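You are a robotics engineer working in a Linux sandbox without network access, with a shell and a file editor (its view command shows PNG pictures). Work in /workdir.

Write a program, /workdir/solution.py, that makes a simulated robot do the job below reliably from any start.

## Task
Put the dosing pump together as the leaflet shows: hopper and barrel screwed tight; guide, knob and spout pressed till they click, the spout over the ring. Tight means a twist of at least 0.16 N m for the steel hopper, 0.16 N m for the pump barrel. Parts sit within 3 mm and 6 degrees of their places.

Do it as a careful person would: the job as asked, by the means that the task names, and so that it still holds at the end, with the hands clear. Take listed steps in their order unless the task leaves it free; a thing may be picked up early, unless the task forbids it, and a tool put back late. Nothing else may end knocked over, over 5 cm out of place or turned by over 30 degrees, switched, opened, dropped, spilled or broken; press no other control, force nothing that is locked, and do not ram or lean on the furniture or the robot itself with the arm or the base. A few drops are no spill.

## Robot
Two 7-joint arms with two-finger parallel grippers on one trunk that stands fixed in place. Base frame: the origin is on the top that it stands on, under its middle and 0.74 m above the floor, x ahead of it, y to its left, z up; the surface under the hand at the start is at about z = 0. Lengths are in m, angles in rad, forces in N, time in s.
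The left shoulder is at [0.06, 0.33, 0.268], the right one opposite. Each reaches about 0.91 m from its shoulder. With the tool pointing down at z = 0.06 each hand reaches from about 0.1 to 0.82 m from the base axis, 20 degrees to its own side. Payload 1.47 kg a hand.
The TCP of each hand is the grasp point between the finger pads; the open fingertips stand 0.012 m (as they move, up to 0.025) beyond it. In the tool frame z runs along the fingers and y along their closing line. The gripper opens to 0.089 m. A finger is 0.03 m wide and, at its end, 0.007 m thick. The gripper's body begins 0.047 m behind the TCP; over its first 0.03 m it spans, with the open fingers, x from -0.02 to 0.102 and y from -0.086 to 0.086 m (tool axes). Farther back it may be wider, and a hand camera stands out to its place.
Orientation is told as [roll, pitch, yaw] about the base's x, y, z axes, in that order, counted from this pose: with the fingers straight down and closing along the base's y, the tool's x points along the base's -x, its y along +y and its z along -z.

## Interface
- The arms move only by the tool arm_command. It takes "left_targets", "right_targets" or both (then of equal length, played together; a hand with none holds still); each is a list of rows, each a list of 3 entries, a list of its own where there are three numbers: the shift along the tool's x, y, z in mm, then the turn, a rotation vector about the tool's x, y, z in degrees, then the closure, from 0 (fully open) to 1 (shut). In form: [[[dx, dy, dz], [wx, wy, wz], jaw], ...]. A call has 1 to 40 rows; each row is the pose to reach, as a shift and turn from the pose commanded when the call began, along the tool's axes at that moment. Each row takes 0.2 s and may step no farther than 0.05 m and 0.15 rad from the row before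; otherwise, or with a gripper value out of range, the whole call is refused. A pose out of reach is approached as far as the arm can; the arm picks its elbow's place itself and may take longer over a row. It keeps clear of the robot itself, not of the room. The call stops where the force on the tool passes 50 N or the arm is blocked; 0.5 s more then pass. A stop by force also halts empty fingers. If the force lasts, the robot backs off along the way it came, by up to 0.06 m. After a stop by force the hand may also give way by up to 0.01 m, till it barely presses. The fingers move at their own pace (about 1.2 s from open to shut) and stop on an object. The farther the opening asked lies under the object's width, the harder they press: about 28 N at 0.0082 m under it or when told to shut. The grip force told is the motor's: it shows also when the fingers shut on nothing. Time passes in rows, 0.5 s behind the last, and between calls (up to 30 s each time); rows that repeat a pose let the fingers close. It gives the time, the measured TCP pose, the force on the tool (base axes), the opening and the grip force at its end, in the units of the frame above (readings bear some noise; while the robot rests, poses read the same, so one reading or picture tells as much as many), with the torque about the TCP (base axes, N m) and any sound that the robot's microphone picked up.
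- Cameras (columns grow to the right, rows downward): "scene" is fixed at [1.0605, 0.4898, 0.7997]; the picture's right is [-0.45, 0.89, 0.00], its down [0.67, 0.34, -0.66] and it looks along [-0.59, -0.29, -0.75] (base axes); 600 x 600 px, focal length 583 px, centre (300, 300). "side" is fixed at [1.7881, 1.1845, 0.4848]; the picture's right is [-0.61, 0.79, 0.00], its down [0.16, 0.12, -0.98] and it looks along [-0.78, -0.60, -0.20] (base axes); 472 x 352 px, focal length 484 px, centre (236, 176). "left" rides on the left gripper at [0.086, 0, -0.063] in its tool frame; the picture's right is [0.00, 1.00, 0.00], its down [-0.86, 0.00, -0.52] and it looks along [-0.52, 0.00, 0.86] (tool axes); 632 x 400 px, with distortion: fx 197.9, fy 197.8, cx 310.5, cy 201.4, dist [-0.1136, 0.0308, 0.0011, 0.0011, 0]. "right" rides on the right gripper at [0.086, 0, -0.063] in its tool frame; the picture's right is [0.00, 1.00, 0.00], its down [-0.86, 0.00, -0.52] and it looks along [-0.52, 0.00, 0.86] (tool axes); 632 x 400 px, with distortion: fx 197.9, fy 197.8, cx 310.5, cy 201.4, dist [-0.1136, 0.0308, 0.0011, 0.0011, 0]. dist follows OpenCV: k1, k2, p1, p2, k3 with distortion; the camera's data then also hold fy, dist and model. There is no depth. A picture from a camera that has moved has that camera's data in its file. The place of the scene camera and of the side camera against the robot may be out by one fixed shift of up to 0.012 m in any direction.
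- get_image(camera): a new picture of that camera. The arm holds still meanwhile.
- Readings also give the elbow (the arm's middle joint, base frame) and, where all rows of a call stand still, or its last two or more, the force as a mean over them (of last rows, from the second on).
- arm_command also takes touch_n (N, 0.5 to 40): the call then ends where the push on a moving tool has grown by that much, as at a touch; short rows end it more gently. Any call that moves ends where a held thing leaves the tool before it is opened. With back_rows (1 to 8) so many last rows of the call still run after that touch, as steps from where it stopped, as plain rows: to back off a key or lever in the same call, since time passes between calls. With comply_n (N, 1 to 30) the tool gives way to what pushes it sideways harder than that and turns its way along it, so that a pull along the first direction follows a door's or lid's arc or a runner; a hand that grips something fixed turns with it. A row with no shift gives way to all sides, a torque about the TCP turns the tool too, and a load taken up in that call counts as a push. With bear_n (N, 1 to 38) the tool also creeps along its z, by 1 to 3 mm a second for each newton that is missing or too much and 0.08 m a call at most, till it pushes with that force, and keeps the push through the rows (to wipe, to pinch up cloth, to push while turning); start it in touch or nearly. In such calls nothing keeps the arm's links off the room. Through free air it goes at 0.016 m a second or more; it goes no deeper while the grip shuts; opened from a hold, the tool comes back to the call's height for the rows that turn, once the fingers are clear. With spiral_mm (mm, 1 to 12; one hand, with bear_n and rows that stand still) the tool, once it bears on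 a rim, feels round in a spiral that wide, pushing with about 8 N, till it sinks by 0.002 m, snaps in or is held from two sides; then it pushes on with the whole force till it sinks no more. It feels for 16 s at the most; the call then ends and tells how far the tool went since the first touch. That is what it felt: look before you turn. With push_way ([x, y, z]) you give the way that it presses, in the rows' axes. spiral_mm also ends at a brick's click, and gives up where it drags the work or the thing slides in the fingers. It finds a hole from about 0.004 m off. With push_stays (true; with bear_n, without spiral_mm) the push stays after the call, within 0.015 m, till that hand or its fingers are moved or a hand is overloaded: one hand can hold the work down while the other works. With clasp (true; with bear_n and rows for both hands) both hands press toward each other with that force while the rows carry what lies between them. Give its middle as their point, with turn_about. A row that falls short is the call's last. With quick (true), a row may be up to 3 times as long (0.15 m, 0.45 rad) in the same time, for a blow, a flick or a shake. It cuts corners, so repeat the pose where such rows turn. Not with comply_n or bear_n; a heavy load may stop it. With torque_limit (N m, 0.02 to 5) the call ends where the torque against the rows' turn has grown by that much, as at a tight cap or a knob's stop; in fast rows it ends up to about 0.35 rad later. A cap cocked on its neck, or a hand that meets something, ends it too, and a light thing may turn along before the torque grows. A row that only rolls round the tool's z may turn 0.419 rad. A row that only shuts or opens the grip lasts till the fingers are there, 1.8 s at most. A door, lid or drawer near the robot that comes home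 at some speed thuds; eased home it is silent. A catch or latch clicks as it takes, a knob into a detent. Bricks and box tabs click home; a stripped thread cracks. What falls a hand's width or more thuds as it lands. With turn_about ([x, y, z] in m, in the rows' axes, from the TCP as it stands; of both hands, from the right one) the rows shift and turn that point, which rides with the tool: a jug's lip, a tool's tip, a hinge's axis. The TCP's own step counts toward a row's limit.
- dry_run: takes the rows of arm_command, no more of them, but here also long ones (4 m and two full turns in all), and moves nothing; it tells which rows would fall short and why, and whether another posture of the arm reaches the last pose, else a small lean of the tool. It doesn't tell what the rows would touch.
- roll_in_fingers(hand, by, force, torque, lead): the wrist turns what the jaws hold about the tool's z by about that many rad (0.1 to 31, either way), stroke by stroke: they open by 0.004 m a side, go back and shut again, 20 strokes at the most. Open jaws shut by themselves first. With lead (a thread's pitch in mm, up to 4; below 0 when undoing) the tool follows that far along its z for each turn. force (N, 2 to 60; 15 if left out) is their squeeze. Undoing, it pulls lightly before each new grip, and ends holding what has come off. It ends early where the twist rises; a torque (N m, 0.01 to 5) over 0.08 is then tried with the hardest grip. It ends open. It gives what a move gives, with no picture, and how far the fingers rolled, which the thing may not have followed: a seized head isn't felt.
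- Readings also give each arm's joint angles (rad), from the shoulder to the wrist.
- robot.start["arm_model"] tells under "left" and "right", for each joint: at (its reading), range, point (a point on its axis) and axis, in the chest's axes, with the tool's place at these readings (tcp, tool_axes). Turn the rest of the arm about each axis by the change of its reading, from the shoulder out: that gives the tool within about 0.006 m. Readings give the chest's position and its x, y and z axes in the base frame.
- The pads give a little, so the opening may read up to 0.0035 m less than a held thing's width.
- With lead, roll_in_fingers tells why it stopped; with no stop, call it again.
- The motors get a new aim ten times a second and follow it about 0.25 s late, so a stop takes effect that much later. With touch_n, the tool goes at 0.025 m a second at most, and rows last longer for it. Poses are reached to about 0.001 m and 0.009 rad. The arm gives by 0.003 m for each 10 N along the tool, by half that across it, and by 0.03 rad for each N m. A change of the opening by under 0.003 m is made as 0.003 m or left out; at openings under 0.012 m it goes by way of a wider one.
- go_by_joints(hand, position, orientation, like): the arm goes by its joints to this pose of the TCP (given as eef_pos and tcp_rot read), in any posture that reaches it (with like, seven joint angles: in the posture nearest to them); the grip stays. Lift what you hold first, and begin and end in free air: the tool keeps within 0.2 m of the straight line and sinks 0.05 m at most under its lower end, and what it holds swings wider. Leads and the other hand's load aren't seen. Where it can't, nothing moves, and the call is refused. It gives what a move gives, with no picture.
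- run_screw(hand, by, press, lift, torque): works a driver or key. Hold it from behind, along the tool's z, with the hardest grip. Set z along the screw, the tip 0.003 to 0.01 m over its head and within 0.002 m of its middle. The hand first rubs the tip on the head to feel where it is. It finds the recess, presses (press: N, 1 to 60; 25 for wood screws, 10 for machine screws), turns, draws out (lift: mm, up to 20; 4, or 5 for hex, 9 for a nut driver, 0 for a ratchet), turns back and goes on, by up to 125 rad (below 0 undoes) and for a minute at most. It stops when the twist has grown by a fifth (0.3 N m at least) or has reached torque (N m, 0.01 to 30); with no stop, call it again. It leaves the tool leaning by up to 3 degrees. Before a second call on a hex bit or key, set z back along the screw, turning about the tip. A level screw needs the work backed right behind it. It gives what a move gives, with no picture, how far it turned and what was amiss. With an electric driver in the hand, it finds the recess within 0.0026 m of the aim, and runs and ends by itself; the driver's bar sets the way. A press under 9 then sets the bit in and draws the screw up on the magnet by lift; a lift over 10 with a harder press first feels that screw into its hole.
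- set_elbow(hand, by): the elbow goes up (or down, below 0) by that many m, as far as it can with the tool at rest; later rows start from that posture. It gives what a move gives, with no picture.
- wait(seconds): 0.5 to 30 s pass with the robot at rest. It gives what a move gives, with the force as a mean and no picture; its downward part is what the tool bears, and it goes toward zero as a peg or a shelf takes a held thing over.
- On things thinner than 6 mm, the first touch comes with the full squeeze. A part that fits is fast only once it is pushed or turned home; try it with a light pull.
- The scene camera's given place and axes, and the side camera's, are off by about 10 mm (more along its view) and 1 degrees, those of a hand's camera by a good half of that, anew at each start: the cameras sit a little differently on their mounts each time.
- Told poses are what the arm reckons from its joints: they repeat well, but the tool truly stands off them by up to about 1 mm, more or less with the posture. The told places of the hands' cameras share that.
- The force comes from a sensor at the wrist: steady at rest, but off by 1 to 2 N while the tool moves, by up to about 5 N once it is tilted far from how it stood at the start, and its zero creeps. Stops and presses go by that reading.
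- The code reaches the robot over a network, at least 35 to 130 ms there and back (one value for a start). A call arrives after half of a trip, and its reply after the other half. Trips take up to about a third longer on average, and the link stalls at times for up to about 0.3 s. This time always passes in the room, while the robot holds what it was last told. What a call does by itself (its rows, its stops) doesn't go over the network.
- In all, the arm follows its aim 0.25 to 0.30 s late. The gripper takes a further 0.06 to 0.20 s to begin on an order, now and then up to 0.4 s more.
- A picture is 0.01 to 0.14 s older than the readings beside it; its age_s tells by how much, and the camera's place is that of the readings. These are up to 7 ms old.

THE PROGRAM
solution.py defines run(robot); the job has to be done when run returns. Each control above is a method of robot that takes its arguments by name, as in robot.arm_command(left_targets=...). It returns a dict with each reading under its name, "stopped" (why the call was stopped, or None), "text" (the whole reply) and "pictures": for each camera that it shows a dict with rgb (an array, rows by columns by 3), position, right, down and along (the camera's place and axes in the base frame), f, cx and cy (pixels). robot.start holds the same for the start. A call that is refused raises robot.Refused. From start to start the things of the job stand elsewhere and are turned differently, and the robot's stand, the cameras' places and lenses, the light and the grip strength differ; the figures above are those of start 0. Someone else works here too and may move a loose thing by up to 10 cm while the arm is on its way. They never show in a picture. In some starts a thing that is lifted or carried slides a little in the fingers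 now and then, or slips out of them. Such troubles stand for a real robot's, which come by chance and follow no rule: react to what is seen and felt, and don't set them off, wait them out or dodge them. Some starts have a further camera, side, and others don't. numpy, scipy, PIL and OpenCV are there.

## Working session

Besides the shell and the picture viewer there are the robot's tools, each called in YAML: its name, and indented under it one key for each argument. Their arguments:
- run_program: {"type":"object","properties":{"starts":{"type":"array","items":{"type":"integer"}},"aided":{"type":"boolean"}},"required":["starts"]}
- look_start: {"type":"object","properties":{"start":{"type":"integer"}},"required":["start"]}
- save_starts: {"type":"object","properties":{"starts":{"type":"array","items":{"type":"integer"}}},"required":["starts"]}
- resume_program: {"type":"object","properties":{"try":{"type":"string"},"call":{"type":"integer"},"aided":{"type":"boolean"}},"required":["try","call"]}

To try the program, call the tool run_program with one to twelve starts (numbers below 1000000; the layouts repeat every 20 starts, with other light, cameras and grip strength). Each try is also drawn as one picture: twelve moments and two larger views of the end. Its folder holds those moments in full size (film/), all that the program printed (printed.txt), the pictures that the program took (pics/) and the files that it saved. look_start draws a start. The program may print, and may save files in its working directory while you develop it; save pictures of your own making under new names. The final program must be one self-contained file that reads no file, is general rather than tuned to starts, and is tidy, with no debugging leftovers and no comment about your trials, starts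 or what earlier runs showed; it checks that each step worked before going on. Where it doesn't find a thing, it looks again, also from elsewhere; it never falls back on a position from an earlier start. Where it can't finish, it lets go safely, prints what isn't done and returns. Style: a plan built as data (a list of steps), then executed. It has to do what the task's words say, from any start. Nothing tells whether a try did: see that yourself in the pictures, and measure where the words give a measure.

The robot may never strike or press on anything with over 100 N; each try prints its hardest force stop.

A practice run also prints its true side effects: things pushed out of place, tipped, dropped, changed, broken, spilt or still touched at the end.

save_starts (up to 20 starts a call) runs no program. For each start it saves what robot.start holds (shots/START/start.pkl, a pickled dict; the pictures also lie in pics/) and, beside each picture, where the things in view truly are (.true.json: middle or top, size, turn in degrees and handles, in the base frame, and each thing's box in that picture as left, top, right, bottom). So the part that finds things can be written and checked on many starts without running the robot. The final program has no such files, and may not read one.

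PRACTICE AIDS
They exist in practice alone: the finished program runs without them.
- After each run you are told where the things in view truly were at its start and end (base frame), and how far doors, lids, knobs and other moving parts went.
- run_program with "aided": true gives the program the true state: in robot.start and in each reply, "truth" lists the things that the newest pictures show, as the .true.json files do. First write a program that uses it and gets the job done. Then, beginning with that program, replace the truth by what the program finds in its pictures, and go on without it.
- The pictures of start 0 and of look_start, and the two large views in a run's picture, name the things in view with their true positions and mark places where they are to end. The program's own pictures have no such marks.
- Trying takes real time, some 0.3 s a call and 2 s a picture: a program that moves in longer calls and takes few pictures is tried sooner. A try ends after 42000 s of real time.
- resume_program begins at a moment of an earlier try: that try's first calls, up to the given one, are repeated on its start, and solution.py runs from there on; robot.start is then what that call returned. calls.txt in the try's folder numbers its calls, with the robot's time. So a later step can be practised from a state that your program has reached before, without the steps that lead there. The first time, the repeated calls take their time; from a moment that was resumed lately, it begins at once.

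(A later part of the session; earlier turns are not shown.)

```bash
cd /workdir; mkdir -p view; cat > /tmp/m.py <<'E'
import pickle,numpy as np
from PIL import Image,ImageDraw
ss=[s for s in range(20) if s!=9]
for k in range(0,19,6):
    W=Image.new('RGB',(1800,1200))
    for i,s in enumerate(ss[k:k+6]):
        st=pickle.load(open(f'shots/{s}/start.pkl','rb'))
        im=Image.fromarray(st['pictures']['scene']['rgb']);ImageDraw.Draw(im).text((5,5),str(s),fill='red')
        W.paste(im,(i%3*600,i//3*600))
    W.save(f'view/scenes{k}.png')
E
python3 /tmp/m.py
```

```text
(no output)
```

View /workdir/view/scenes0.png

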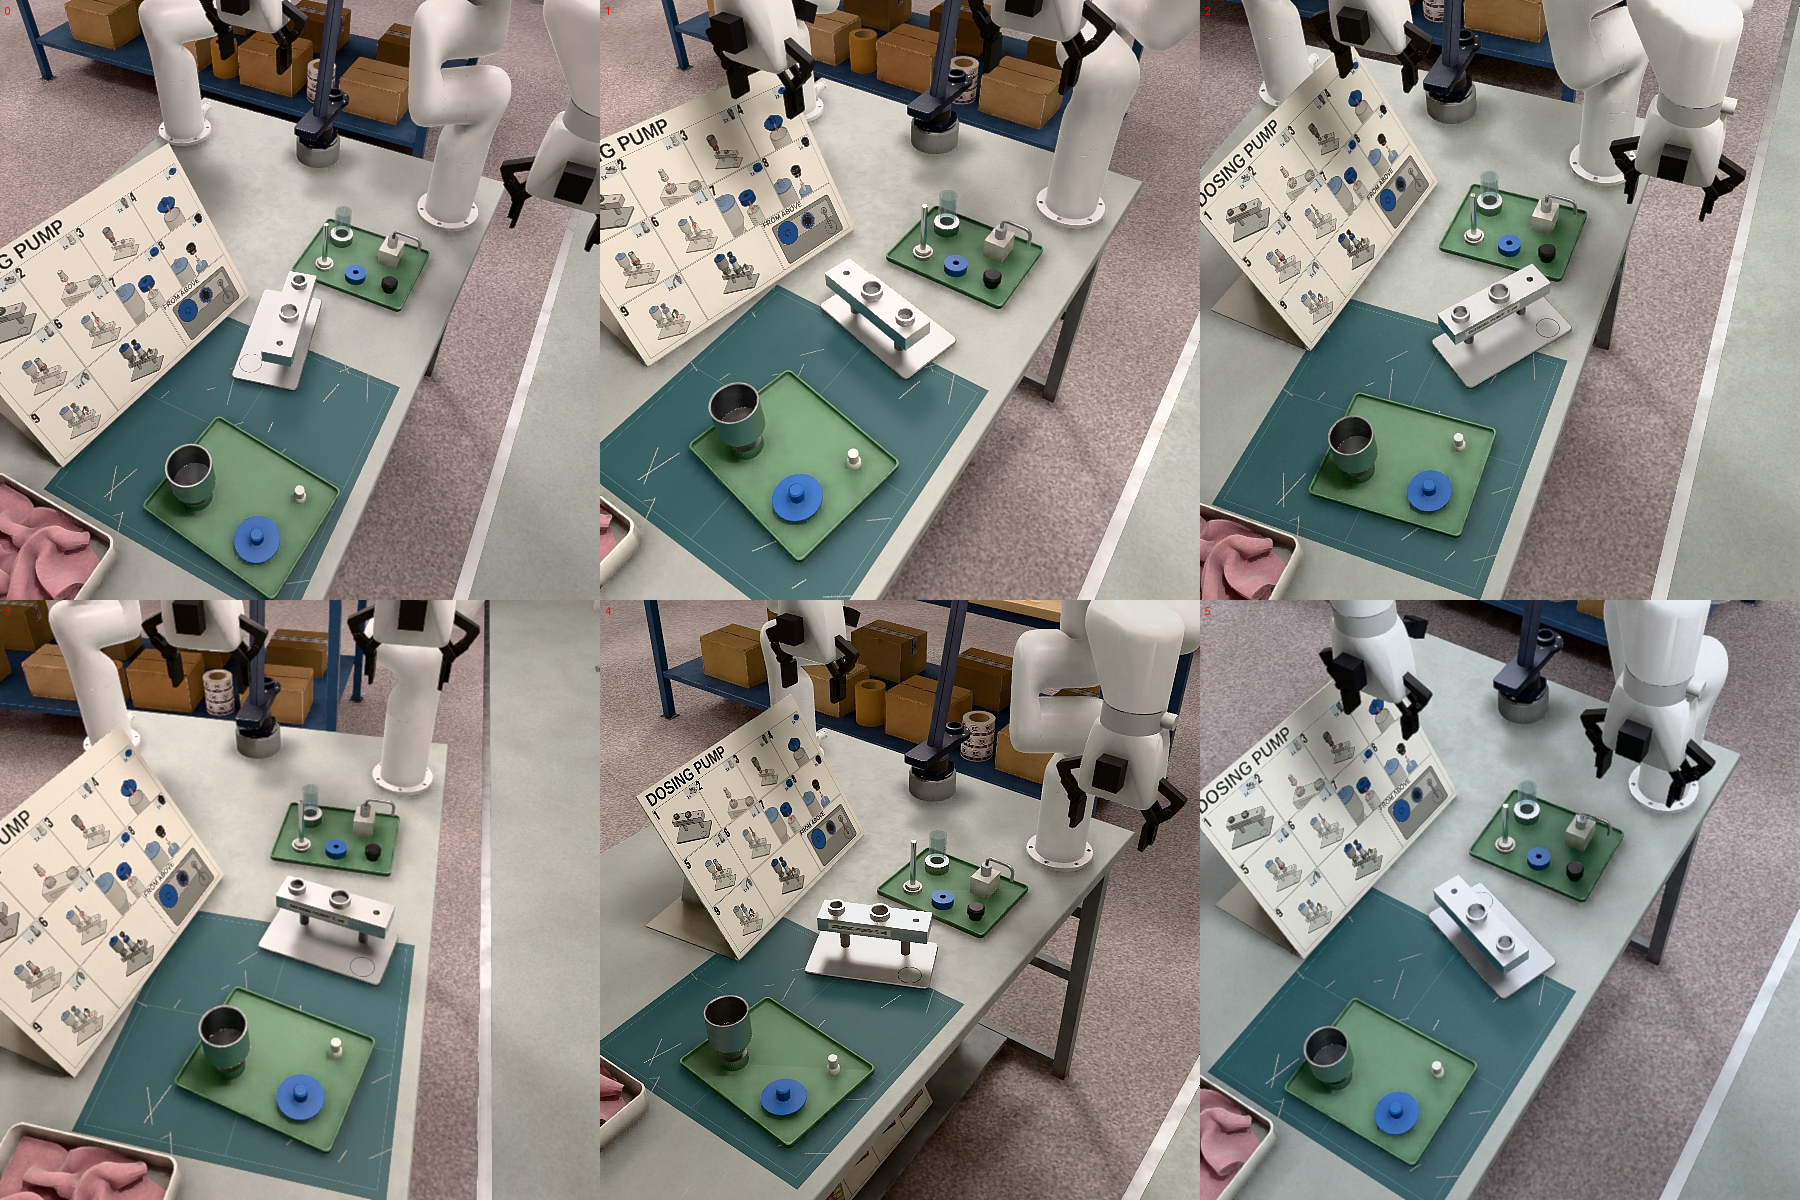

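View /workdir/view/scenes6.png

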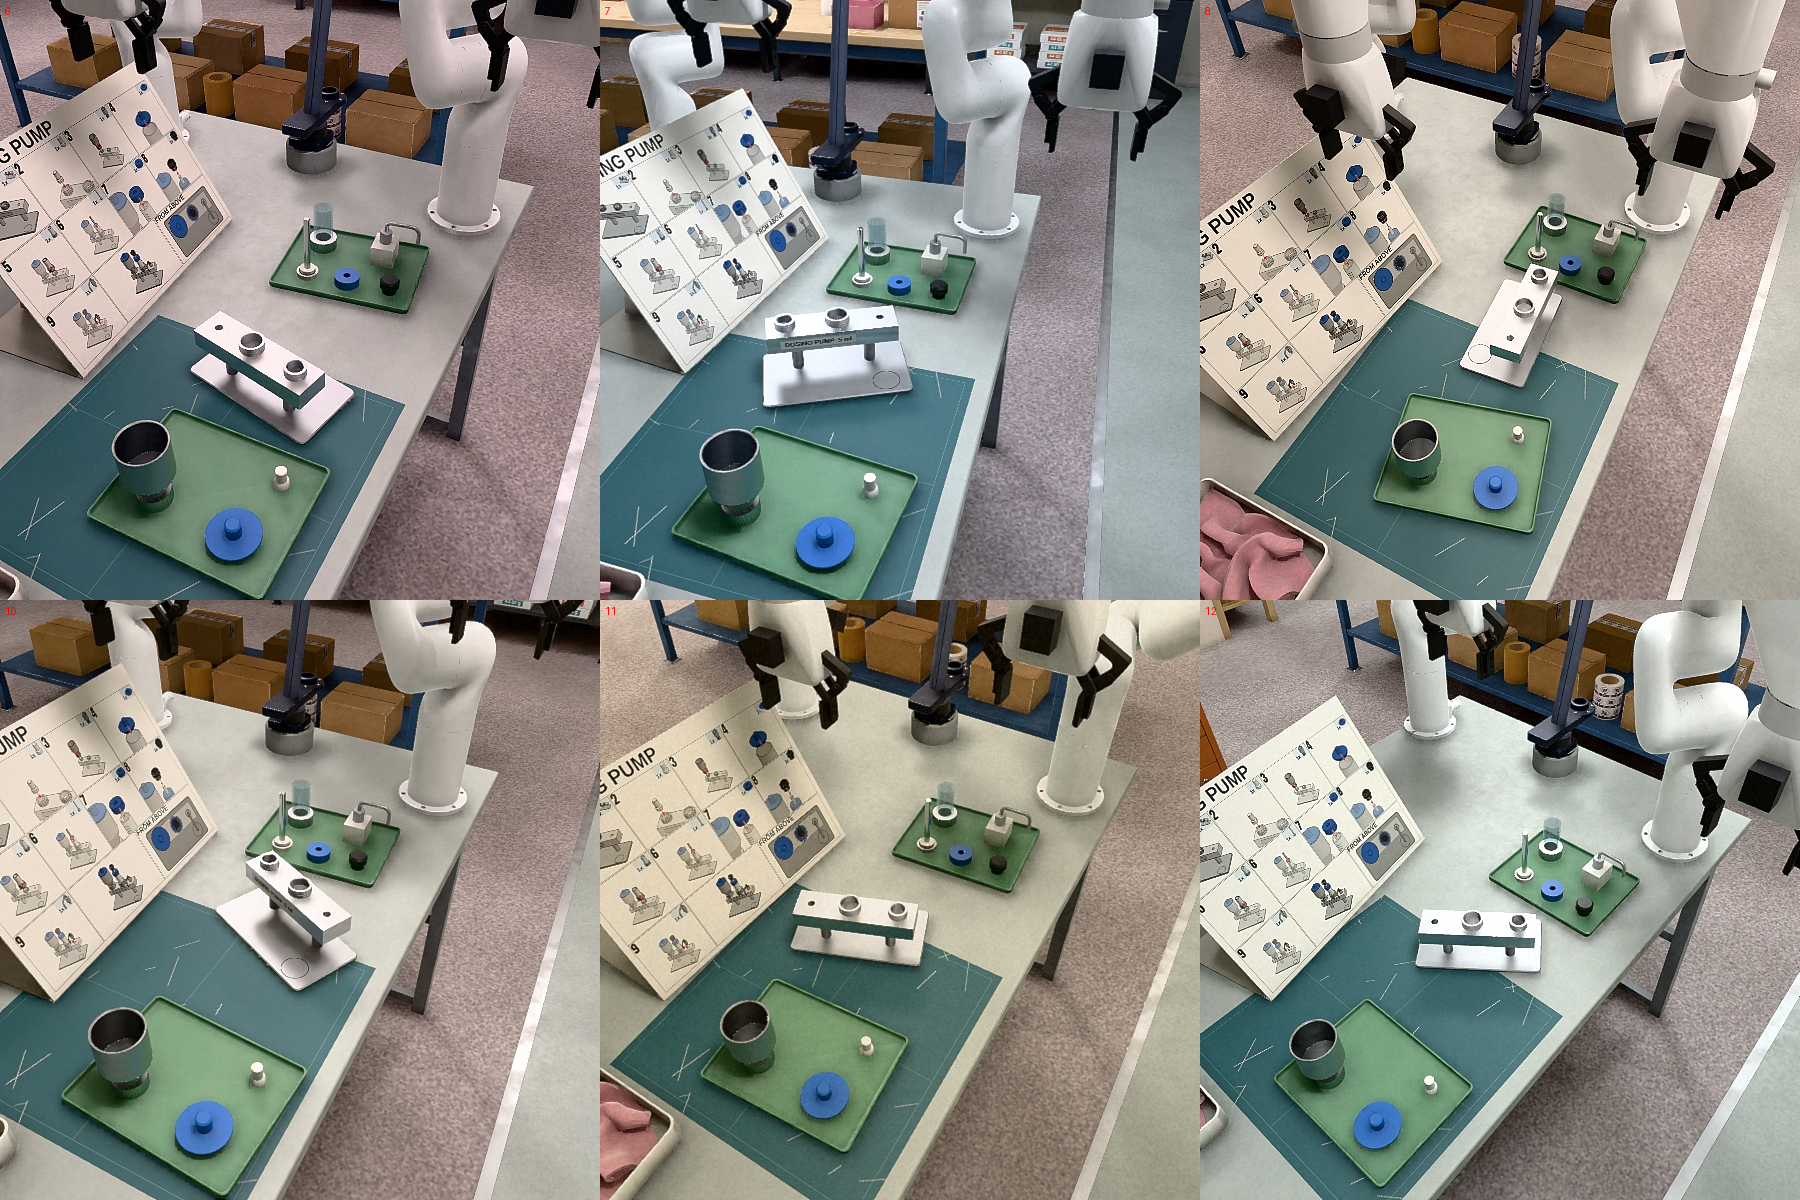

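View /workdir/view/scenes12.png

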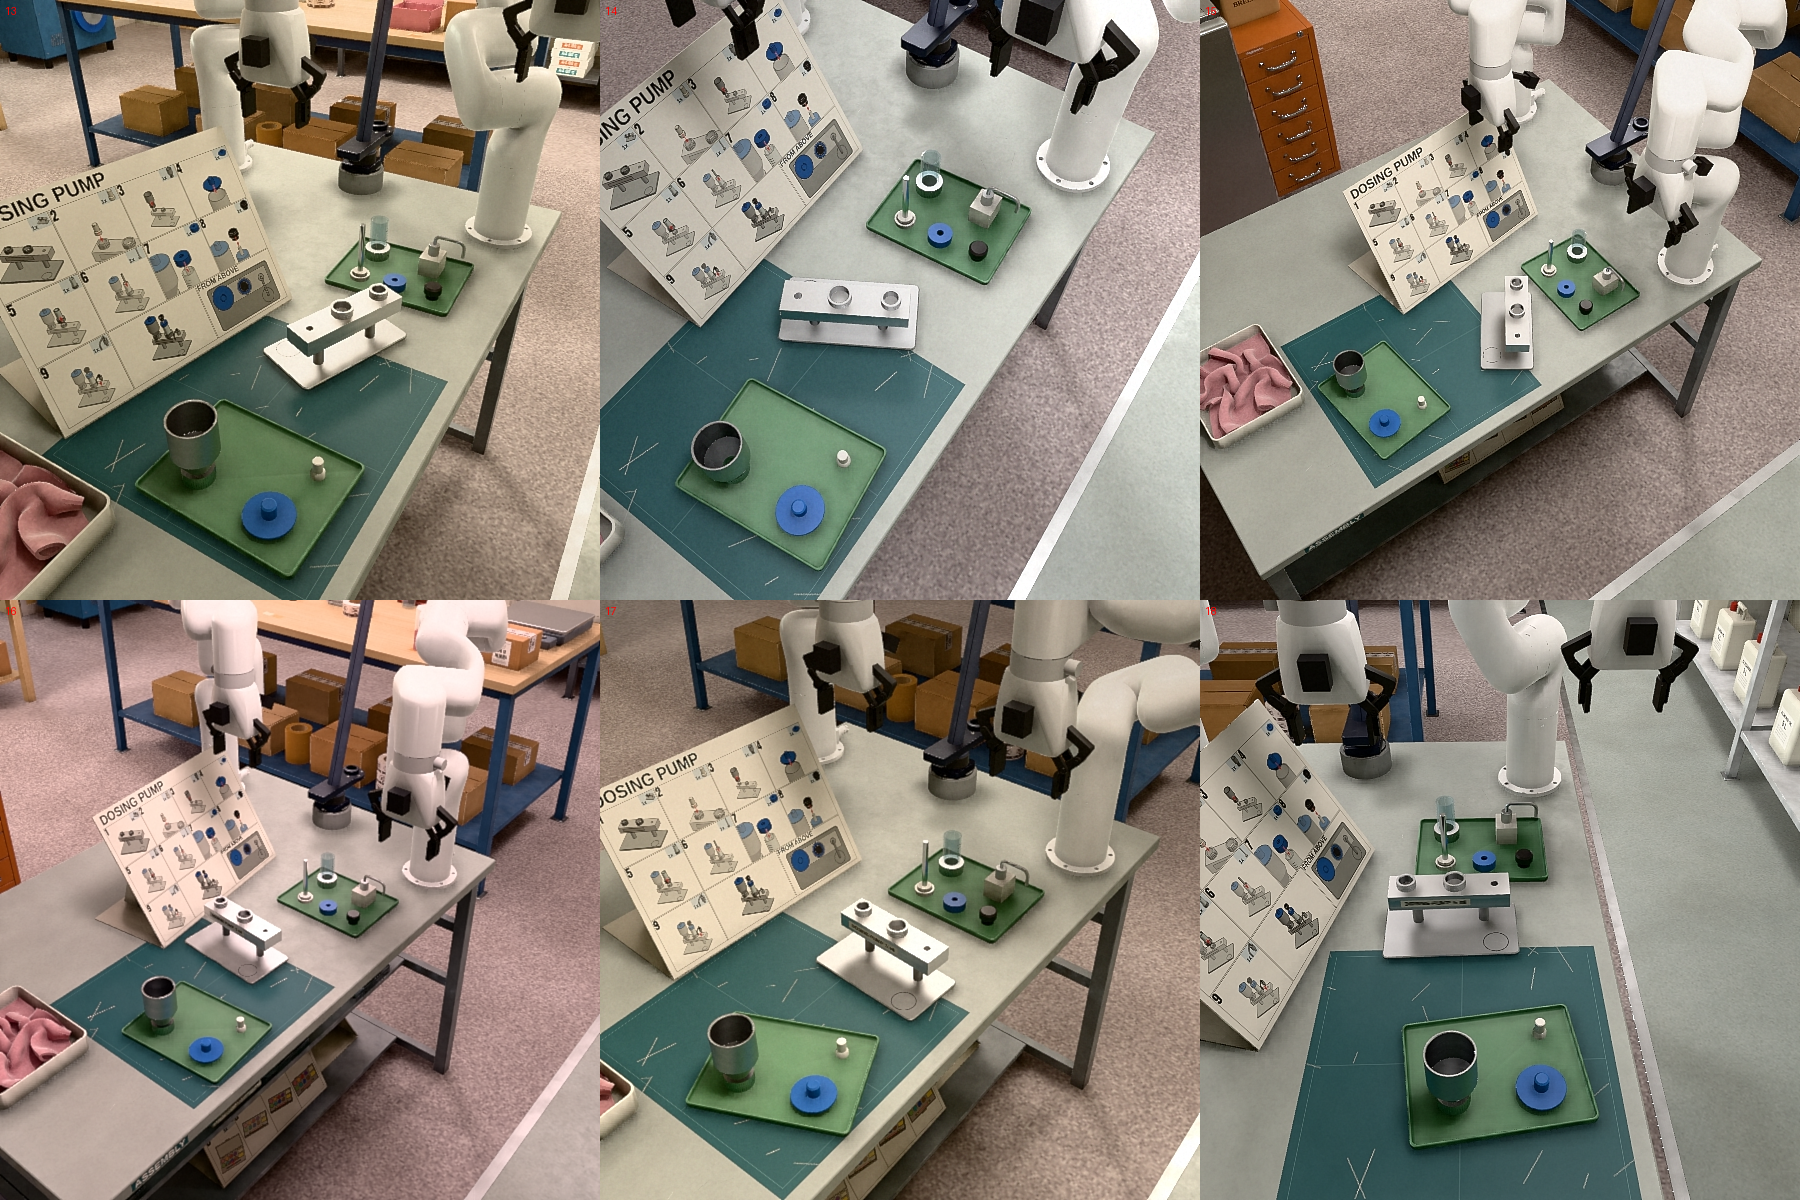

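```bash
cd /workdir; mkdir -p dev; cat > dev/base.py <<'E'
import numpy as np, pickle, cv2
from scipy.spatial.transform import Rotation as Rot
R0=np.diag([-1.,1.,-1.])
def rpy2R(r): return Rot.from_euler('xyz',r).as_matrix()@R0
def down(yaw): return rpy2R([0,0,yaw])
class Arm:
    def __init__(s,robot,hand='left'):
        s.r=robot; s.h=hand; s.last=robot.start; s.jaw=0.0; s.n=0; s.shots=[]
    @property
    def p(s): return np.array(s.last[s.h+'_eef_pos'])
    @property
    def R(s): return rpy2R(s.last[s.h+'_tcp_rot'])
    def cmd(s,rows,**k):
        s.last=s.r.arm_command(**{s.h+'_targets':rows},**k); return s.last
    def brief(s,tag=''):
        l=s.last;h=s.h
        extra=[x for x in l['text'].split('\n') if not x.startswith(('left_','right_','chest','clock'))]
        print(tag,'t',l['clock'],'p',l[h+'_eef_pos'],'r',l[h+'_tcp_rot'],'F',l[h+'_contact_force'],'T',l[h+'_wrist_torque'],'w',l[h+'_grip_width'],l[h+'_finger_force'],'stop',l['stopped'],extra)
    def move(s,p,R=None,jaw=None,step=0.04,ang=0.13,**k):
        if jaw is not None: s.jaw=jaw
        R=s.R if R is None else R
        d=s.R.T@(np.array(p)-s.p); w=Rot.from_matrix(s.R.T@R).as_rotvec()
        n=int(max(1,np.ceil(np.linalg.norm(d)/step),np.ceil(np.linalg.norm(w)/ang)))
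        m=min(n,40)
        rows=[[(d*1000*i/n).tolist(),np.degrees(w*i/n).tolist(),s.jaw] for i in range(1,m+1)]
        s.cmd(rows,**k)
        if n>40 and not s.last['stopped']: return s.move(p,R,None,step,ang,**k)
        return s.last
    def grip(s,jaw):
        s.jaw=jaw; return s.cmd([[[0,0,0],[0,0,0],jaw]])
    def shot(s,tag,cam=None):
        cam=cam or s.h
        o=s.r.get_image(camera=cam)
        pic=o['pictures'][cam]
        s.shots.append(dict(tag=tag,cam=cam,pic=pic,p=s.p,R=s.R,truth=o.get('truth')))
        return o
    def save(s):
        pickle.dump(s.shots,open('shots.pkl','wb'))
CAM=np.array([0.086,0,-0.063]); ALONG=np.array([-0.5161,0,0.8565])
E
cat > dev/e1.py <<'E'
def run(robot):
    a=Arm(robot)
    print(robot.start['truth'])
    T={t['name']:t for t in (robot.start['truth']['things'] if isinstance(robot.start['truth'],dict) else robot.start['truth'])}
    L=T['dosing pump leaflet']; yaw=np.radians(L['yaw']-180)
    ex=np.array([np.cos(yaw),np.sin(yaw),0]); ey=np.array([-np.sin(yaw),np.cos(yaw),0]); ez=np.array([0,0,1.])
    foot=np.array(L['centre'])*[1,1,0]+ey*0.0965
    lean=np.radians(28); up=ez*np.cos(lean)-ey*np.sin(lean); nrm=ez*np.sin(lean)+ey*np.cos(lean)
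    R=rpy2R([0,-np.radians(20),yaw-np.pi/2])
    a.move([0.45,0.25,0.33],R); a.brief(); print(a.last['text']); print(a.last.keys(), a.last['pictures'].keys())
    for v in (0.24,0.17,0.11):
        for u in ((-0.15,-0.05,0.05,0.15) if v!=0.17 else (0.15,0.05,-0.05,-0.15)):
            c=foot+ex*u+up*v+nrm*0.145
            a.move(c-R@CAM,R); a.brief()
            o=a.shot(f'leaf{u}_{v}')
    print(o['text'],o.keys())
    a.move(a.p+[0,0.03,0.2],R)
    a.save()
E
cat dev/base.py dev/e1.py > solution.py
```

```text
(no output)
```

run_program:
  starts: [2]
  aided: true

```text
start 2: the program ran to its end; ended at 18 s after 26 calls; force stops 1, the hardest at 55 N; side effects: none; picture: runs/002_start2/film.png
truly, at the start (base frame, m): dosing pump base middle [0.506, 0.285, 0.045], turned 144.0 degrees; inlet valve middle [0.712, 0.292, 0.018], turned -178.0 degrees; pump piston middle [0.325, 0.17, 0.056], turned 180.0 degrees; hopper lid middle [0.793, 0.28, 0.018], turned -178.0 degrees; steel hopper middle [0.792, 0.175, 0.053], turned -178.0 degrees; pump barrel middle [0.245, 0.17, 0.042], turned 180.0 degrees; rod guide middle [0.327, 0.235, 0.012], turned 180.0 degrees; piston knob middle [0.327, 0.302, 0.016], turned 180.0 degrees; filling spout middle [0.25, 0.298, 0.052], turned 180.0 degrees; dosing pump leaflet middle [0.414, -0.06, 0.133], turned 174.0 degrees; washed pump tray middle [0.285, 0.23, 0.02], turned 180.0 degrees
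truly, at the end (base frame, m): dosing pump base middle [0.506, 0.285, 0.045], turned 144.0 degrees; inlet valve middle [0.712, 0.292, 0.018], turned -178.0 degrees; pump piston middle [0.325, 0.17, 0.056], turned 180.0 degrees; hopper lid middle [0.793, 0.28, 0.018], turned -178.0 degrees; steel hopper middle [0.792, 0.175, 0.053], turned -178.0 degrees; pump barrel middle [0.245, 0.17, 0.042], turned 180.0 degrees; rod guide middle [0.327, 0.235, 0.012], turned 180.0 degrees; piston knob middle [0.327, 0.302, 0.016], turned 180.0 degrees; filling spout middle [0.25, 0.298, 0.052], turned 180.0 degrees; dosing pump leaflet middle [0.414, -0.06, 0.133], turned 174.0 degrees; washed pump tray middle [0.285, 0.23, 0.02], turned 180.0 degrees
arm would meet the other arm; short by 0.033 m and 0.035 rad)', "left joints allow a turn about the tool's z of: [4.887, -1.745]", 'stops so far: 1, the hardest at 55 N']
 t 11.2 p [0.3625, 0.0682, 0.274] r [-0.021, -0.491, -1.603] F [-6.0, 15.9, -0.6] T [-1.73, -0.52, 0.56] w 0.0888 0.0 stop None ['left hand out of reach, approached as far as the arm can: row 1 (row 1: the arm would meet the other arm; short by 0.039 m and 0.052 rad)', "left joints allow a turn about the tool's z of: [4.887, -1.745]", 'stops so far: 1, the hardest at 55 N']
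 t 12.2 p [0.3625, 0.0682, 0.274] r [-0.021, -0.491, -1.603] F [-5.9, 15.9, -0.6] T [-1.75, -0.52, 0.55] w 0.0888 0.1 stop None ['left hand out of reach, approached as far as the arm can: row 1 (row 1: the arm would meet the other arm; short by 0.036 m and 0.035 rad)', "left joints allow a turn about the tool's z of: [4.887, -1.745]", 'stops so far: 1, the hardest at 55 N']
 t 13.1 p [0.3625, 0.0682, 0.274] r [-0.021, -0.491, -1.603] F [-6.0, 15.9, -0.6] T [-1.74, -0.53, 0.57] w 0.0888 0.1 stop None ['left hand out of reach, approached as far as the arm can: row 1 (row 1: the arm would meet the other arm; short by 0.034 m and 0.035 rad)', "left joints allow a turn about the tool's z of: [4.887, -1.745]", 'stops so far: 1, the hardest at 55 N']
 t 14.1 p [0.3625, 0.0682, 0.274] r [-0.021, -0.491, -1.603] F [-6.0, 15.9, -0.5] T [-1.74, -0.53, 0.56] w 0.0888 0.0 stop None ['left hand out of reach, approached as far as the arm can: row 1 (row 1: the arm would meet the other arm; short by 0.037 m and 0.035 rad)', "left joints allow a turn about the tool's z of: [4.887, -1.745]", 'stops so far: 1, the hardest at 55 N']
 t 15.0 p [0.3625, 0.0682, 0.274] r [-0.021, -0.491, -1.603] F [-5.9, 15.9, -0.6] T [-1.73, -0.53, 0.56] w 0.0888 0.0 stop None ['left hand out of reach, approached as far as the arm can: row 1 (row 1: the arm would meet the other arm; short by 0.037 m and 0.035 rad)', "left joints allow a turn about the tool's z of: [4.887, -1.745]", 'stops so far: 1, the hardest at 55 N']
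 t 16.0 p [0.3625, 0.0682, 0.274] r [-0.021, -0.491, -1.603] F [-6.0, 15.8, -0.6] T [-1.72, -0.54, 0.56] w 0.0888 0.2 stop None ['left hand out of reach, approached as far as the arm can: row 1 (row 1: the arm would meet the other arm; short by 0.037 m and 0.017 rad)', "left joints allow a turn about the tool's z of: [4.887, -1.745]", 'stops so far: 1, the hardest at 55 N']
taken dict_keys(['stopped', 'text', 'taken', 'truth', 'pictures'])
```

```bash
cd /workdir; ls runs/002_start2 runs/002_start2/*/ | head -60; head -c 6000 runs/002_start2/printed.txt | tail -c 4200; head -5 runs/002_start2/calls.txt | cut -c1-300
```

```text
runs/002_start2:
calls.txt
film
film.png
pics
printed.txt
shots.pkl
solution.py

runs/002_start2/film/:
00_0s.png
01_0s.png
02_5s.png
03_5s.png
04_5s.png
05_10s.png
06_10s.png
07_16s.png
08_16s.png
09_16s.png
10_18s.png
11_18s.png

runs/002_start2/pics/:
000_left.json
000_left.png
000_right.json
000_right.png
000_scene.json
000_scene.png
000_side.json
000_side.png
004_left.json
004_left.png
006_left.json
006_left.png
008_left.json
008_left.png
010_left.json
010_left.png
012_left.json
012_left.png
014_left.json
014_left.png
017_left.json
017_left.png
019_left.json
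019_left.png
021_left.json
021_left.png
023_left.json
023_left.png
025_left.json
025_left.png
028_left.json
028_left.png
 [0.4499, 0.2495, 0.3304]
left_tcp_rot: [-0.002, -0.346, -1.672]
left_contact_force: [0.2, -0.5, 0.1]
left_wrist_torque: [0.08, 0.01, -0.01]
left_grip_width: 0.0888
left_finger_force: 0.0
left_joint angles: [-0.501, -0.302, 0.429, 2.047, 0.464, 1.457, 1.302]
left_elbow: [0.034, 0.2911, 0.5619]
right_eef_pos: [0.3873, 0.0592, 0.3607]
right_tcp_rot: [0.0, 0.0, -0.002]
right_contact_force: [0.0, 0.1, -0.1]
right_wrist_torque: [-0.01, 0.01, 0.0]
right_grip_width: 0.0888
right_finger_force: 0.0
right_joint angles: [0.799, 0.113, 0.079, 1.524, -0.009, 1.503, -2.262]
right_elbow: [0.1172, -0.2661, 0.553]
left joints allow a turn about the tool's z of: [4.363, -2.269]
chest position: [0.0001, 0.0001, 0.268]
chest axes: [[1.0, 0.0, 0.0], [0.0, 1.0, 0.0], [0.0, 0.0, 1.0]]
dict_keys(['stopped', 'text', 'clock', 'left_eef_pos', 'left_tcp_rot', 'left_contact_force', 'left_wrist_torque', 'left_grip_width', 'left_finger_force', 'left_joint angles', 'left_elbow', 'right_eef_pos', 'right_tcp_rot', 'right_contact_force', 'right_wrist_torque', 'right_grip_width', 'right_finger_force', 'right_joint angles', 'right_elbow', "left joints allow a turn about the tool's z of", 'chest position', 'chest axes', 'truth', 'pictures']) dict_keys([])
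 t 5.3 p [0.3566, 0.1105, 0.2856] r [-0.053, -0.499, -1.587] F [0.9, 1.1, -0.4] T [-0.07, 0.09, -0.05] w 0.0888 0.0 stop stopped in row 7 (right hand): the force on the tool passed its limit at 55 N (the readings are from after the stop) (hand on the other arm); the commanded pose is now the measured one ['left hand out of reach, approached as far as the arm can: row 6 (row 6: the arm would meet the other arm; short by 0.021 m and 0.0 rad)', "left joints allow a turn about the tool's z of: [6.109, -1.745]", 'stops so far: 1, the hardest at 55 N', 'stopped in row 7 (right hand): the force on the tool passed its limit at 55 N (the readings are from after the stop) (hand on the other arm); the commanded pose is now the measured one']
 t 6.4 p [0.3608, 0.0698, 0.2742] r [-0.028, -0.487, -1.601] F [-4.9, 14.0, -0.4] T [-1.5, -0.43, 0.5] w 0.0888 0.1 stop None ['left hand out of reach, approached as far as the arm can: row 2 (row 2: the arm would meet the other arm; short by 0.016 m and 0.017 rad)', "left joints allow a turn about the tool's z of: [4.887, -1.745]", 'stops so far: 1, the hardest at 55 N']
 t 7.4 p [0.3625, 0.0682, 0.274] r [-0.021, -0.491, -1.603] F [-6.2, 16.1, -0.7] T [-1.77, -0.54, 0.56] w 0.0888 0.0 stop None ['left hand out of reach, approached as far as the arm can: row 1 (row 1: the arm would meet the other arm; short by 0.03 m and 0.035 rad)', "left joints allow a turn about the tool's z of: [4.887, -1.745]", 'stops so far: 1, the hardest at 55 N']
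 t 8.3 p [0.3625, 0.0682, 0.274] r [-0.021, -0.491, -1.603] F [-6.1, 15.9, -0.6] T [-1.75, -0.54, 0.56] w 0.0888 0.1 stop None ['left hand out of reach, approached as far as the arm can: row 1 (row 1: the arm would meet the other arm; short by 0.035 m and 0.017 rad)', "left joints allow a turn about the tool's z of: [4.887, -1.745]", 'stops so far: 1, the hardest at 55 N']
 t 9.3 p [0.3625, 0.0682, 0.274] r [-0.021, -0.491, -1.603] F [-6.0, 16.0, -0.7] T [-1.75, -0.52, 0.56] w 0.0888 0.0 stop None ['left hand out of reach, approached as far as the arm can: row 1 (row 1: the arm would meet the other arm; short by 0.035 m and 0.017 rad)', "left joints allow a turn about the tool's z of: [4.887, -1.745]", 'stops so far: 1, the hardest at 55 N']
 t 10.2 p [0.3625, 0.0682, 0.274] r [-0.021, -0.491, -1.603] F [-6.1, 15.9, -0.6] T [-1.75, -0.54, 0.56] w 0.0888 0.1 stop None ['left hand out of reach, approached as far as the arm can: row 1 (row 1: the arm would meet the other arm; short by 0.033 m and 0.035 rad)', "left joints allow a turn about the tool's z of: [4.887, -1.745]", 'stops so far: 1, the hardest at 55 N']
 t 11.2 p [0.3625, 0.0682, 0.274] r [-0.021, -0.491, -1.603] F [-6.0, 15.9, -0.6] T [-1.73, -0.52, 0.56] w 0.0888 0.0 stop None ['left hand out of reach, approached as far as the arm can: row 1 (row 1: the arm would meet the other arm; short by 0.039 m and 0.052 rad)', "left joints allow a turn about the tool's z of: [4.887, -1.745]", 'stop1 3.4 s arm_command
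2 5.3 s arm_command
3 5.4 s get_image
4 6.4 s arm_command
5 6.5 s get_image
```

View /workdir/runs/002_start2/film.png

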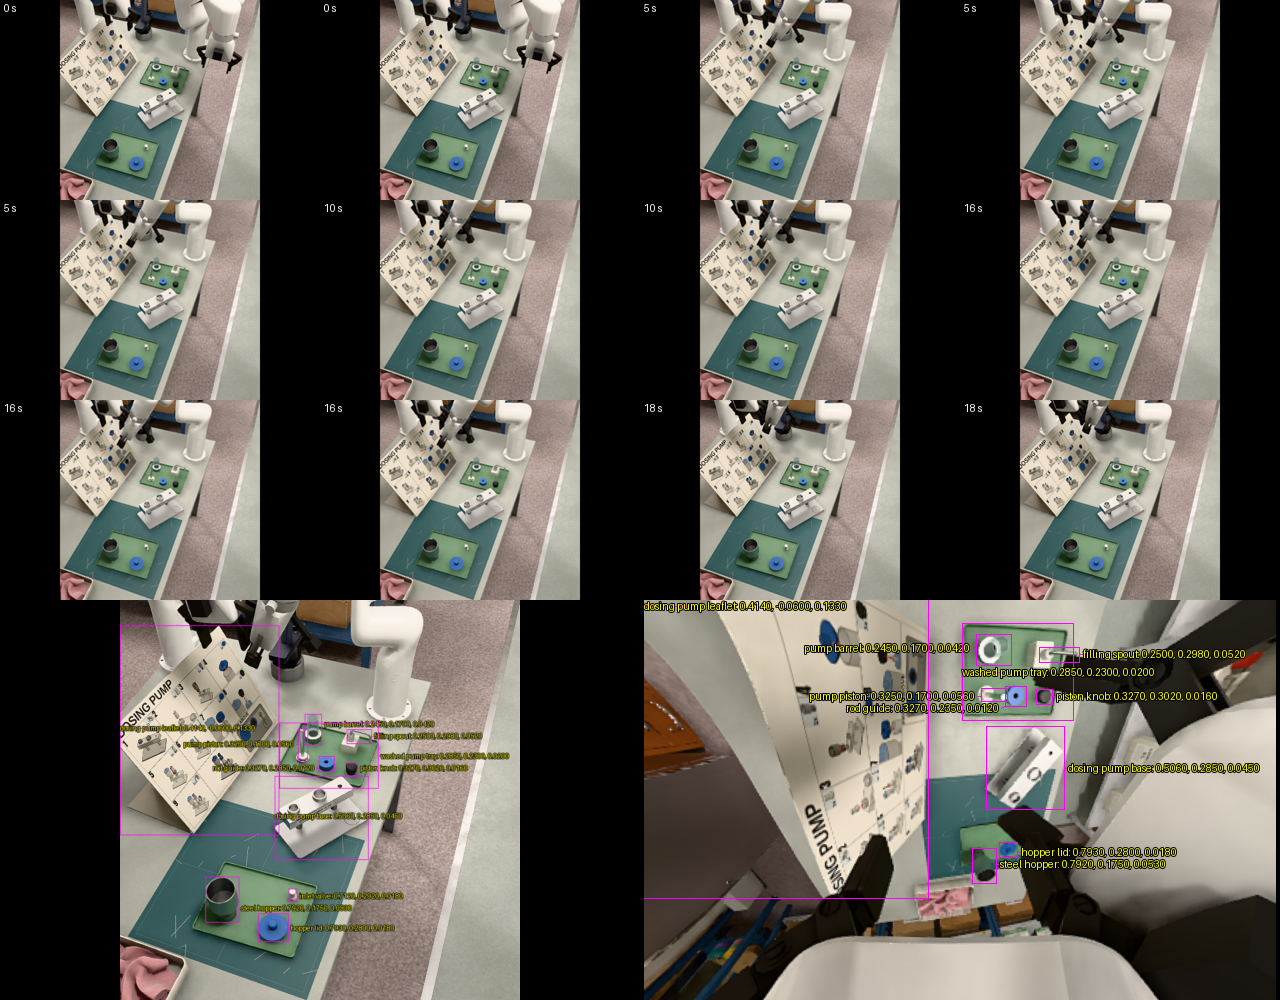

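```bash
cd /workdir; cat >> dev/base.py <<'E'
def things(o):
    t=o['truth']; t=t['things'] if isinstance(t,dict) else t
    return {x['name']:x for x in t}
def park(robot):
    b=Arm(robot,'right')
    b.move([b.p[0],b.p[1],0.45]); b.move([0.33,-0.40,0.45])
    a=Arm(robot); a.last=b.last
    return a
E
sed -i "s/if not x.startswith(('left_','right_','chest','clock'))/if not x.startswith(('left_','right_','chest','clock','left joints','stopped'))/" dev/base.py
cat > dev/e1.py <<'E'
def run(robot):
    a=park(robot)
    T=things(robot.start); print(robot.start['truth'] if isinstance(robot.start['truth'],dict) else robot.start['truth'][0])
    L=T['dosing pump leaflet']; yaw=np.radians(L['yaw']-180)
    ex=np.array([np.cos(yaw),np.sin(yaw),0]); ey=np.array([-np.sin(yaw),np.cos(yaw),0]); ez=np.array([0,0,1.])
    foot=np.array(L['centre'])*[1,1,0]+ey*0.0965
    lean=np.radians(28); up=ez*np.cos(lean)-ey*np.sin(lean); nrm=ez*np.sin(lean)+ey*np.cos(lean)
    R=rpy2R([0,-np.radians(30),yaw-np.pi/2])
    a.move([0.45,0.25,0.33],R); a.brief()
    for v in (0.23,0.17,0.12):
        for u in ((-0.15,-0.05,0.05,0.15) if v!=0.17 else (0.15,0.05,-0.05,-0.15)):
            c=foot+ex*u+up*v+nrm*0.145
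            a.move(c-R@CAM,R); a.brief()
            if a.last['stopped']: return
            o=a.shot(f'leaf{u}_{v}')
    a.move(a.p+[0,0.03,0.2],R)
    a.save()
    for n,h in (('pump barrel',0.13),('filling spout',0.12),('rod guide',0.13),('dosing pump base',0.13),('inlet valve',0.07),('hopper lid',0.07),('steel hopper',0.14)):
        c=np.array(T[n]['centre'])
        for yaw in (0,-1.57,1.57):
            a.move([a.p[0],a.p[1],0.2]); a.move([c[0],c[1],0.2],down(yaw)); a.move([c[0],c[1],h],down(yaw)); a.brief(n)
            if a.last['stopped']: return
            a.shot(n)
    a.move([a.p[0],a.p[1],0.25])
    a.save()
E
cat dev/base.py dev/e1.py > solution.py
```

```text
(no output)
```

run_program:
  starts: [2]
  aided: true

```text
start 2: the program ran to its end; ended at 137 s after 113 calls; force stops 0; side effects: none; picture: runs/003_start2/film.png
truly, at the start (base frame, m): dosing pump base middle [0.506, 0.285, 0.045], turned 144.0 degrees; inlet valve middle [0.712, 0.292, 0.018], turned -178.0 degrees; pump piston middle [0.325, 0.17, 0.056], turned 180.0 degrees; hopper lid middle [0.793, 0.28, 0.018], turned -178.0 degrees; steel hopper middle [0.792, 0.175, 0.053], turned -178.0 degrees; pump barrel middle [0.245, 0.17, 0.042], turned 180.0 degrees; rod guide middle [0.327, 0.235, 0.012], turned 180.0 degrees; piston knob middle [0.327, 0.302, 0.016], turned 180.0 degrees; filling spout middle [0.25, 0.298, 0.052], turned 180.0 degrees; dosing pump leaflet middle [0.414, -0.06, 0.133], turned 174.0 degrees; washed pump tray middle [0.285, 0.23, 0.02], turned 180.0 degrees
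truly, at the end (base frame, m): dosing pump base middle [0.506, 0.285, 0.045], turned 144.0 degrees; inlet valve middle [0.712, 0.292, 0.018], turned -178.0 degrees; pump piston middle [0.325, 0.17, 0.056], turned 180.0 degrees; hopper lid middle [0.793, 0.28, 0.018], turned -178.0 degrees; steel hopper middle [0.792, 0.175, 0.053], turned -178.0 degrees; pump barrel middle [0.245, 0.17, 0.042], turned 180.0 degrees; rod guide middle [0.327, 0.235, 0.012], turned 180.0 degrees; piston knob middle [0.327, 0.302, 0.016], turned 180.0 degrees; filling spout middle [0.25, 0.298, 0.052], turned 180.0 degrees; washed hopper tray middle [0.76, 0.229, 0.006], turned -178.0 degrees; face cloth middle [1.016, 0.054, 0.018], its own corners [[1.104, -0.044, 0.016], [1.105, 0.145, 0.007], [0.953, 0.154, 0.007], [0.926, -0.044, 0.011]], 39% lying open; face cloth tray middle [1.015, 0.055, 0.02], turned 180.0 degrees
(row 1: joint 7 at its end (1 is at the shoulder); short by 0.014 m and 0.122 rad)']
dosing pump base t 93.2 p [0.5053, 0.2861, 0.1304] r [0.0, -0.002, 1.567] F [0.3, -0.3, 0.0] T [0.05, 0.05, 0.0] w 0.0888 0.1 stop None []
inlet valve t 99.2 p [0.7124, 0.2922, 0.0696] r [0.003, 0.0, 0.005] F [0.4, -0.3, -0.1] T [0.05, 0.07, 0.01] w 0.0888 0.1 stop None []
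inlet valve t 104.0 p [0.7125, 0.2925, 0.2] r [0.004, 0.0, -0.464] F [0.4, -0.3, -0.3] T [0.04, 0.06, 0.0] w 0.0888 0.1 stop None ['left hand out of reach, approached as far as the arm can: row 1 (row 1: joint 7 at its end (1 is at the shoulder); short by 0.014 m and 0.122 rad)']
inlet valve t 110.2 p [0.7129, 0.2917, 0.0707] r [-0.004, 0.002, 1.564] F [0.2, 0.0, -0.3] T [0.0, 0.02, -0.01] w 0.0888 0.1 stop None []
hopper lid t 116.5 p [0.7756, 0.2814, 0.1243] r [-0.005, -0.007, 0.274] F [0.3, -0.4, -0.1] T [0.06, 0.04, 0.0] w 0.0888 0.1 stop None ['left hand out of reach, approached as far as the arm can: row 4 (row 4: joint 1 at its end (1 is at the shoulder); short by 0.012 m and 0.052 rad)']
hopper lid t 120.0 p [0.7757, 0.2832, 0.1389] r [-0.002, -0.023, -0.215] F [0.1, -0.3, -0.5] T [0.05, 0.01, 0.0] w 0.0888 0.0 stop None ['left hand out of reach, approached as far as the arm can: row 3 (row 3: joint 7 at its end (1 is at the shoulder); short by 0.007 m and 0.122 rad)']
hopper lid t 124.4 p [0.7813, 0.2812, 0.1131] r [-0.016, -0.019, 0.775] F [0.3, -0.3, -0.5] T [0.05, 0.04, 0.0] w 0.0888 0.1 stop None ['left hand out of reach, approached as far as the arm can: row 7 (row 7: joint 1 at its end (1 is at the shoulder); short by 0.004 m and 0.07 rad)']
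steel hopper t 128.7 p [0.7778, 0.2648, 0.1391] r [-0.019, -0.028, 0.65] F [0.4, -0.6, -0.6] T [0.09, 0.05, 0.0] w 0.0888 0.0 stop None ['left hand out of reach, approached as far as the arm can: row 1 (row 1: joint 1 at its end (1 is at the shoulder); short by 0.009 m and 0.052 rad)']
steel hopper t 132.1 p [0.7755, 0.2468, 0.1594] r [-0.024, -0.042, 0.159] F [0.1, -0.3, -0.3] T [0.05, 0.01, 0.01] w 0.0888 0.1 stop None ['left hand out of reach, approached as far as the arm can: row 3 (row 3: joint 1 at its end (1 is at the shoulder); short by 0.006 m and 0.122 rad)']
steel hopper t 135.7 p [0.7736, 0.2343, 0.1694] r [-0.023, -0.049, 0.417] F [0.2, -0.3, -0.7] T [0.05, 0.02, 0.0] w 0.0888 0.1 stop None ['left hand out of reach, approached as far as the arm can: row 2 (row 2: joint 1 at its end (1 is at the shoulder); short by 0.008 m and 0.122 rad)']
```

```bash
cd /workdir; cut -c1-330 runs/003_start2/printed.txt | sed 's/ F \[.*stop / /' ; cat > dev/sheet.py <<'E'
import sys,pickle,cv2,numpy as np
def sheet(ims,cols,out,scale=1):
    h,w=ims[0].shape[:2]; rows=-(-len(ims)//cols)
    W=np.zeros((rows*h,cols*w,3),np.uint8)
    for i,im in enumerate(ims): W[i//cols*h:i//cols*h+im.shape[0],i%cols*w:i%cols*w+im.shape[1]]=im
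    if scale!=1: W=cv2.resize(W,None,fx=scale,fy=scale,interpolation=cv2.INTER_CUBIC)
    cv2.imwrite(out,W[...,::-1])
E
python3 - <<'E'
import sys; sys.path.insert(0,'dev')
from sheet import *
S=pickle.load(open('runs/003_start2/shots.pkl','rb'))
ims=[s['pic']['rgb'][::-1,::-1][40:400,120:520] for s in S[:12]]
order=[3,2,1,0,4,5,6,7,11,10,9,8]
sheet([ims[i] for i in order],4,'view/leaf.png',1.2)
E
```

```text
{'name': 'dosing pump base', 'centre': [0.506, 0.285, 0.045], 'size': [0.2, 0.11, 0.09], 'yaw': 144.0, 'tilt': 0, 'foot_top_z': [0.0, 0.09]}
 t 7.8 p [0.4497, 0.2502, 0.3299] r [0.0, -0.518, -1.676] None []
 t 10.3 p [0.2657, -0.0345, 0.261] r [0.002, -0.525, -1.674] None []
 t 11.8 p [0.3661, -0.0442, 0.2597] r [-0.004, -0.527, -1.677] None []
 t 13.3 p [0.4649, -0.0549, 0.2598] r [0.0, -0.522, -1.679] None []
 t 14.6 p [0.5644, -0.0651, 0.2593] r [0.0, -0.522, -1.675] None []
 t 15.8 p [0.567, -0.0363, 0.2068] r [0.003, -0.523, -1.675] None []
 t 17.1 p [0.4683, -0.027, 0.2065] r [0.0, -0.526, -1.669] None []
 t 18.5 p [0.3672, -0.016, 0.2073] r [0.003, -0.525, -1.679] None []
 t 19.8 p [0.2698, -0.0055, 0.207] r [0.003, -0.527, -1.679] None []
 t 21.0 p [0.2709, 0.0179, 0.1625] r [-0.003, -0.52, -1.677] None []
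 t 23.1 p [0.3696, 0.0066, 0.1615] r [-0.002, -0.525, -1.67] None []
 t 24.4 p [0.471, -0.0031, 0.1629] r [-0.003, -0.525, -1.672] None []
 t 26.6 p [0.5689, -0.0146, 0.1628] r [0.002, -0.522, -1.676] None []
pump barrel t 36.2 p [0.2448, 0.1707, 0.1303] r [0.002, 0.003, 0.0] None []
pump barrel t 42.4 p [0.2451, 0.1704, 0.1301] r [0.003, -0.001, -1.564] None []
pump barrel t 48.0 p [0.2452, 0.1699, 0.1998] r [0.005, -0.005, 0.198] None ["left hand out of reach, approached as far as the arm can: row 1 (row 1: the arm would meet the robot's body; short by 0.006 m and 0.122 rad)"]
filling spout t 50.9 p [0.2467, 0.2169, 0.2001] r [0.002, -0.007, 0.126] None ["left hand out of reach, approached as far as the arm can: row 1 (row 1: the arm would meet the robot's body; short by 0.038 m and 0.035 rad)"]
filling spout t 53.5 p [0.2467, 0.2169, 0.2] r [0.002, -0.007, 0.117] None ["left hand out of reach, approached as far as the arm can: row 1 (row 1: the arm would meet the robot's body; short by 0.009 m and 0.122 rad)"]
filling spout t 56.7 p [0.2478, 0.24, 0.1987] r [0.0, -0.003, 0.53] None ["left hand out of reach, approached as far as the arm can: row 1 (row 1: the arm would meet the robot's body; short by 0.01 m and 0.105 rad)"]
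rod guide t 60.5 p [0.3264, 0.2349, 0.1298] r [-0.005, 0.005, 0.002] None []
rod guide t 66.0 p [0.3266, 0.2356, 0.1303] r [-0.007, 0.005, -1.572] None []
rod guide t 73.8 p [0.3267, 0.235, 0.1298] r [0.007, 0.003, 1.569] None []
dosing pump base t 79.4 p [0.5064, 0.285, 0.1306] r [0.003, 0.002, 0.001] None []
dosing pump base t 85.9 p [0.506, 0.2851, 0.1995] r [0.002, -0.002, -0.96] None ['left hand out of reach, approached as far as the arm can: row 1 (row 1: joint 7 at its end (1 is at the shoulder); short by 0.014 m and 0.122 rad)']
dosing pump base t 93.2 p [0.5053, 0.2861, 0.1304] r [0.0, -0.002, 1.567] None []
inlet valve t 99.2 p [0.7124, 0.2922, 0.0696] r [0.003, 0.0, 0.005] None []
inlet valve t 104.0 p [0.7125, 0.2925, 0.2] r [0.004, 0.0, -0.464] None ['left hand out of reach, approached as far as the arm can: row 1 (row 1: joint 7 at its end (1 is at the shoulder); short by 0.014 m and 0.122 rad)']
inlet valve t 110.2 p [0.7129, 0.2917, 0.0707] r [-0.004, 0.002, 1.564] None []
hopper lid t 116.5 p [0.7756, 0.2814, 0.1243] r [-0.005, -0.007, 0.274] None ['left hand out of reach, approached as far as the arm can: row 4 (row 4: joint 1 at its end (1 is at the shoulder); short by 0.012 m and 0.052 rad)']
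hopper lid t 120.0 p [0.7757, 0.2832, 0.1389] r [-0.002, -0.023, -0.215] None ['left hand out of reach, approached as far as the arm can: row 3 (row 3: joint 7 at its end (1 is at the shoulder); short by 0.007 m and 0.122 rad)']
hopper lid t 124.4 p [0.7813, 0.2812, 0.1131] r [-0.016, -0.019, 0.775] None ['left hand out of reach, approached as far as the arm can: row 7 (row 7: joint 1 at its end (1 is at the shoulder); short by 0.004 m and 0.07 rad)']
steel hopper t 128.7 p [0.7778, 0.2648, 0.1391] r [-0.019, -0.028, 0.65] None ['left hand out of reach, approached as far as the arm can: row 1 (row 1: joint 1 at its end (1 is at the shoulder); short by 0.009 m and 0.052 rad)']
steel hopper t 132.1 p [0.7755, 0.2468, 0.1594] r [-0.024, -0.042, 0.159] None ['left hand out of reach, approached as far as the arm can: row 3 (row 3: joint 1 at its end (1 is at the shoulder); short by 0.006 m and 0.122 rad)']
steel hopper t 135.7 p [0.7736, 0.2343, 0.1694] r [-0.023, -0.049, 0.417] None ['left hand out of reach, approached as far as the arm can: row 2 (row 2: joint 1 at its end (1 is at the shoulder); short by 0.008 m and 0.122 rad)']
```

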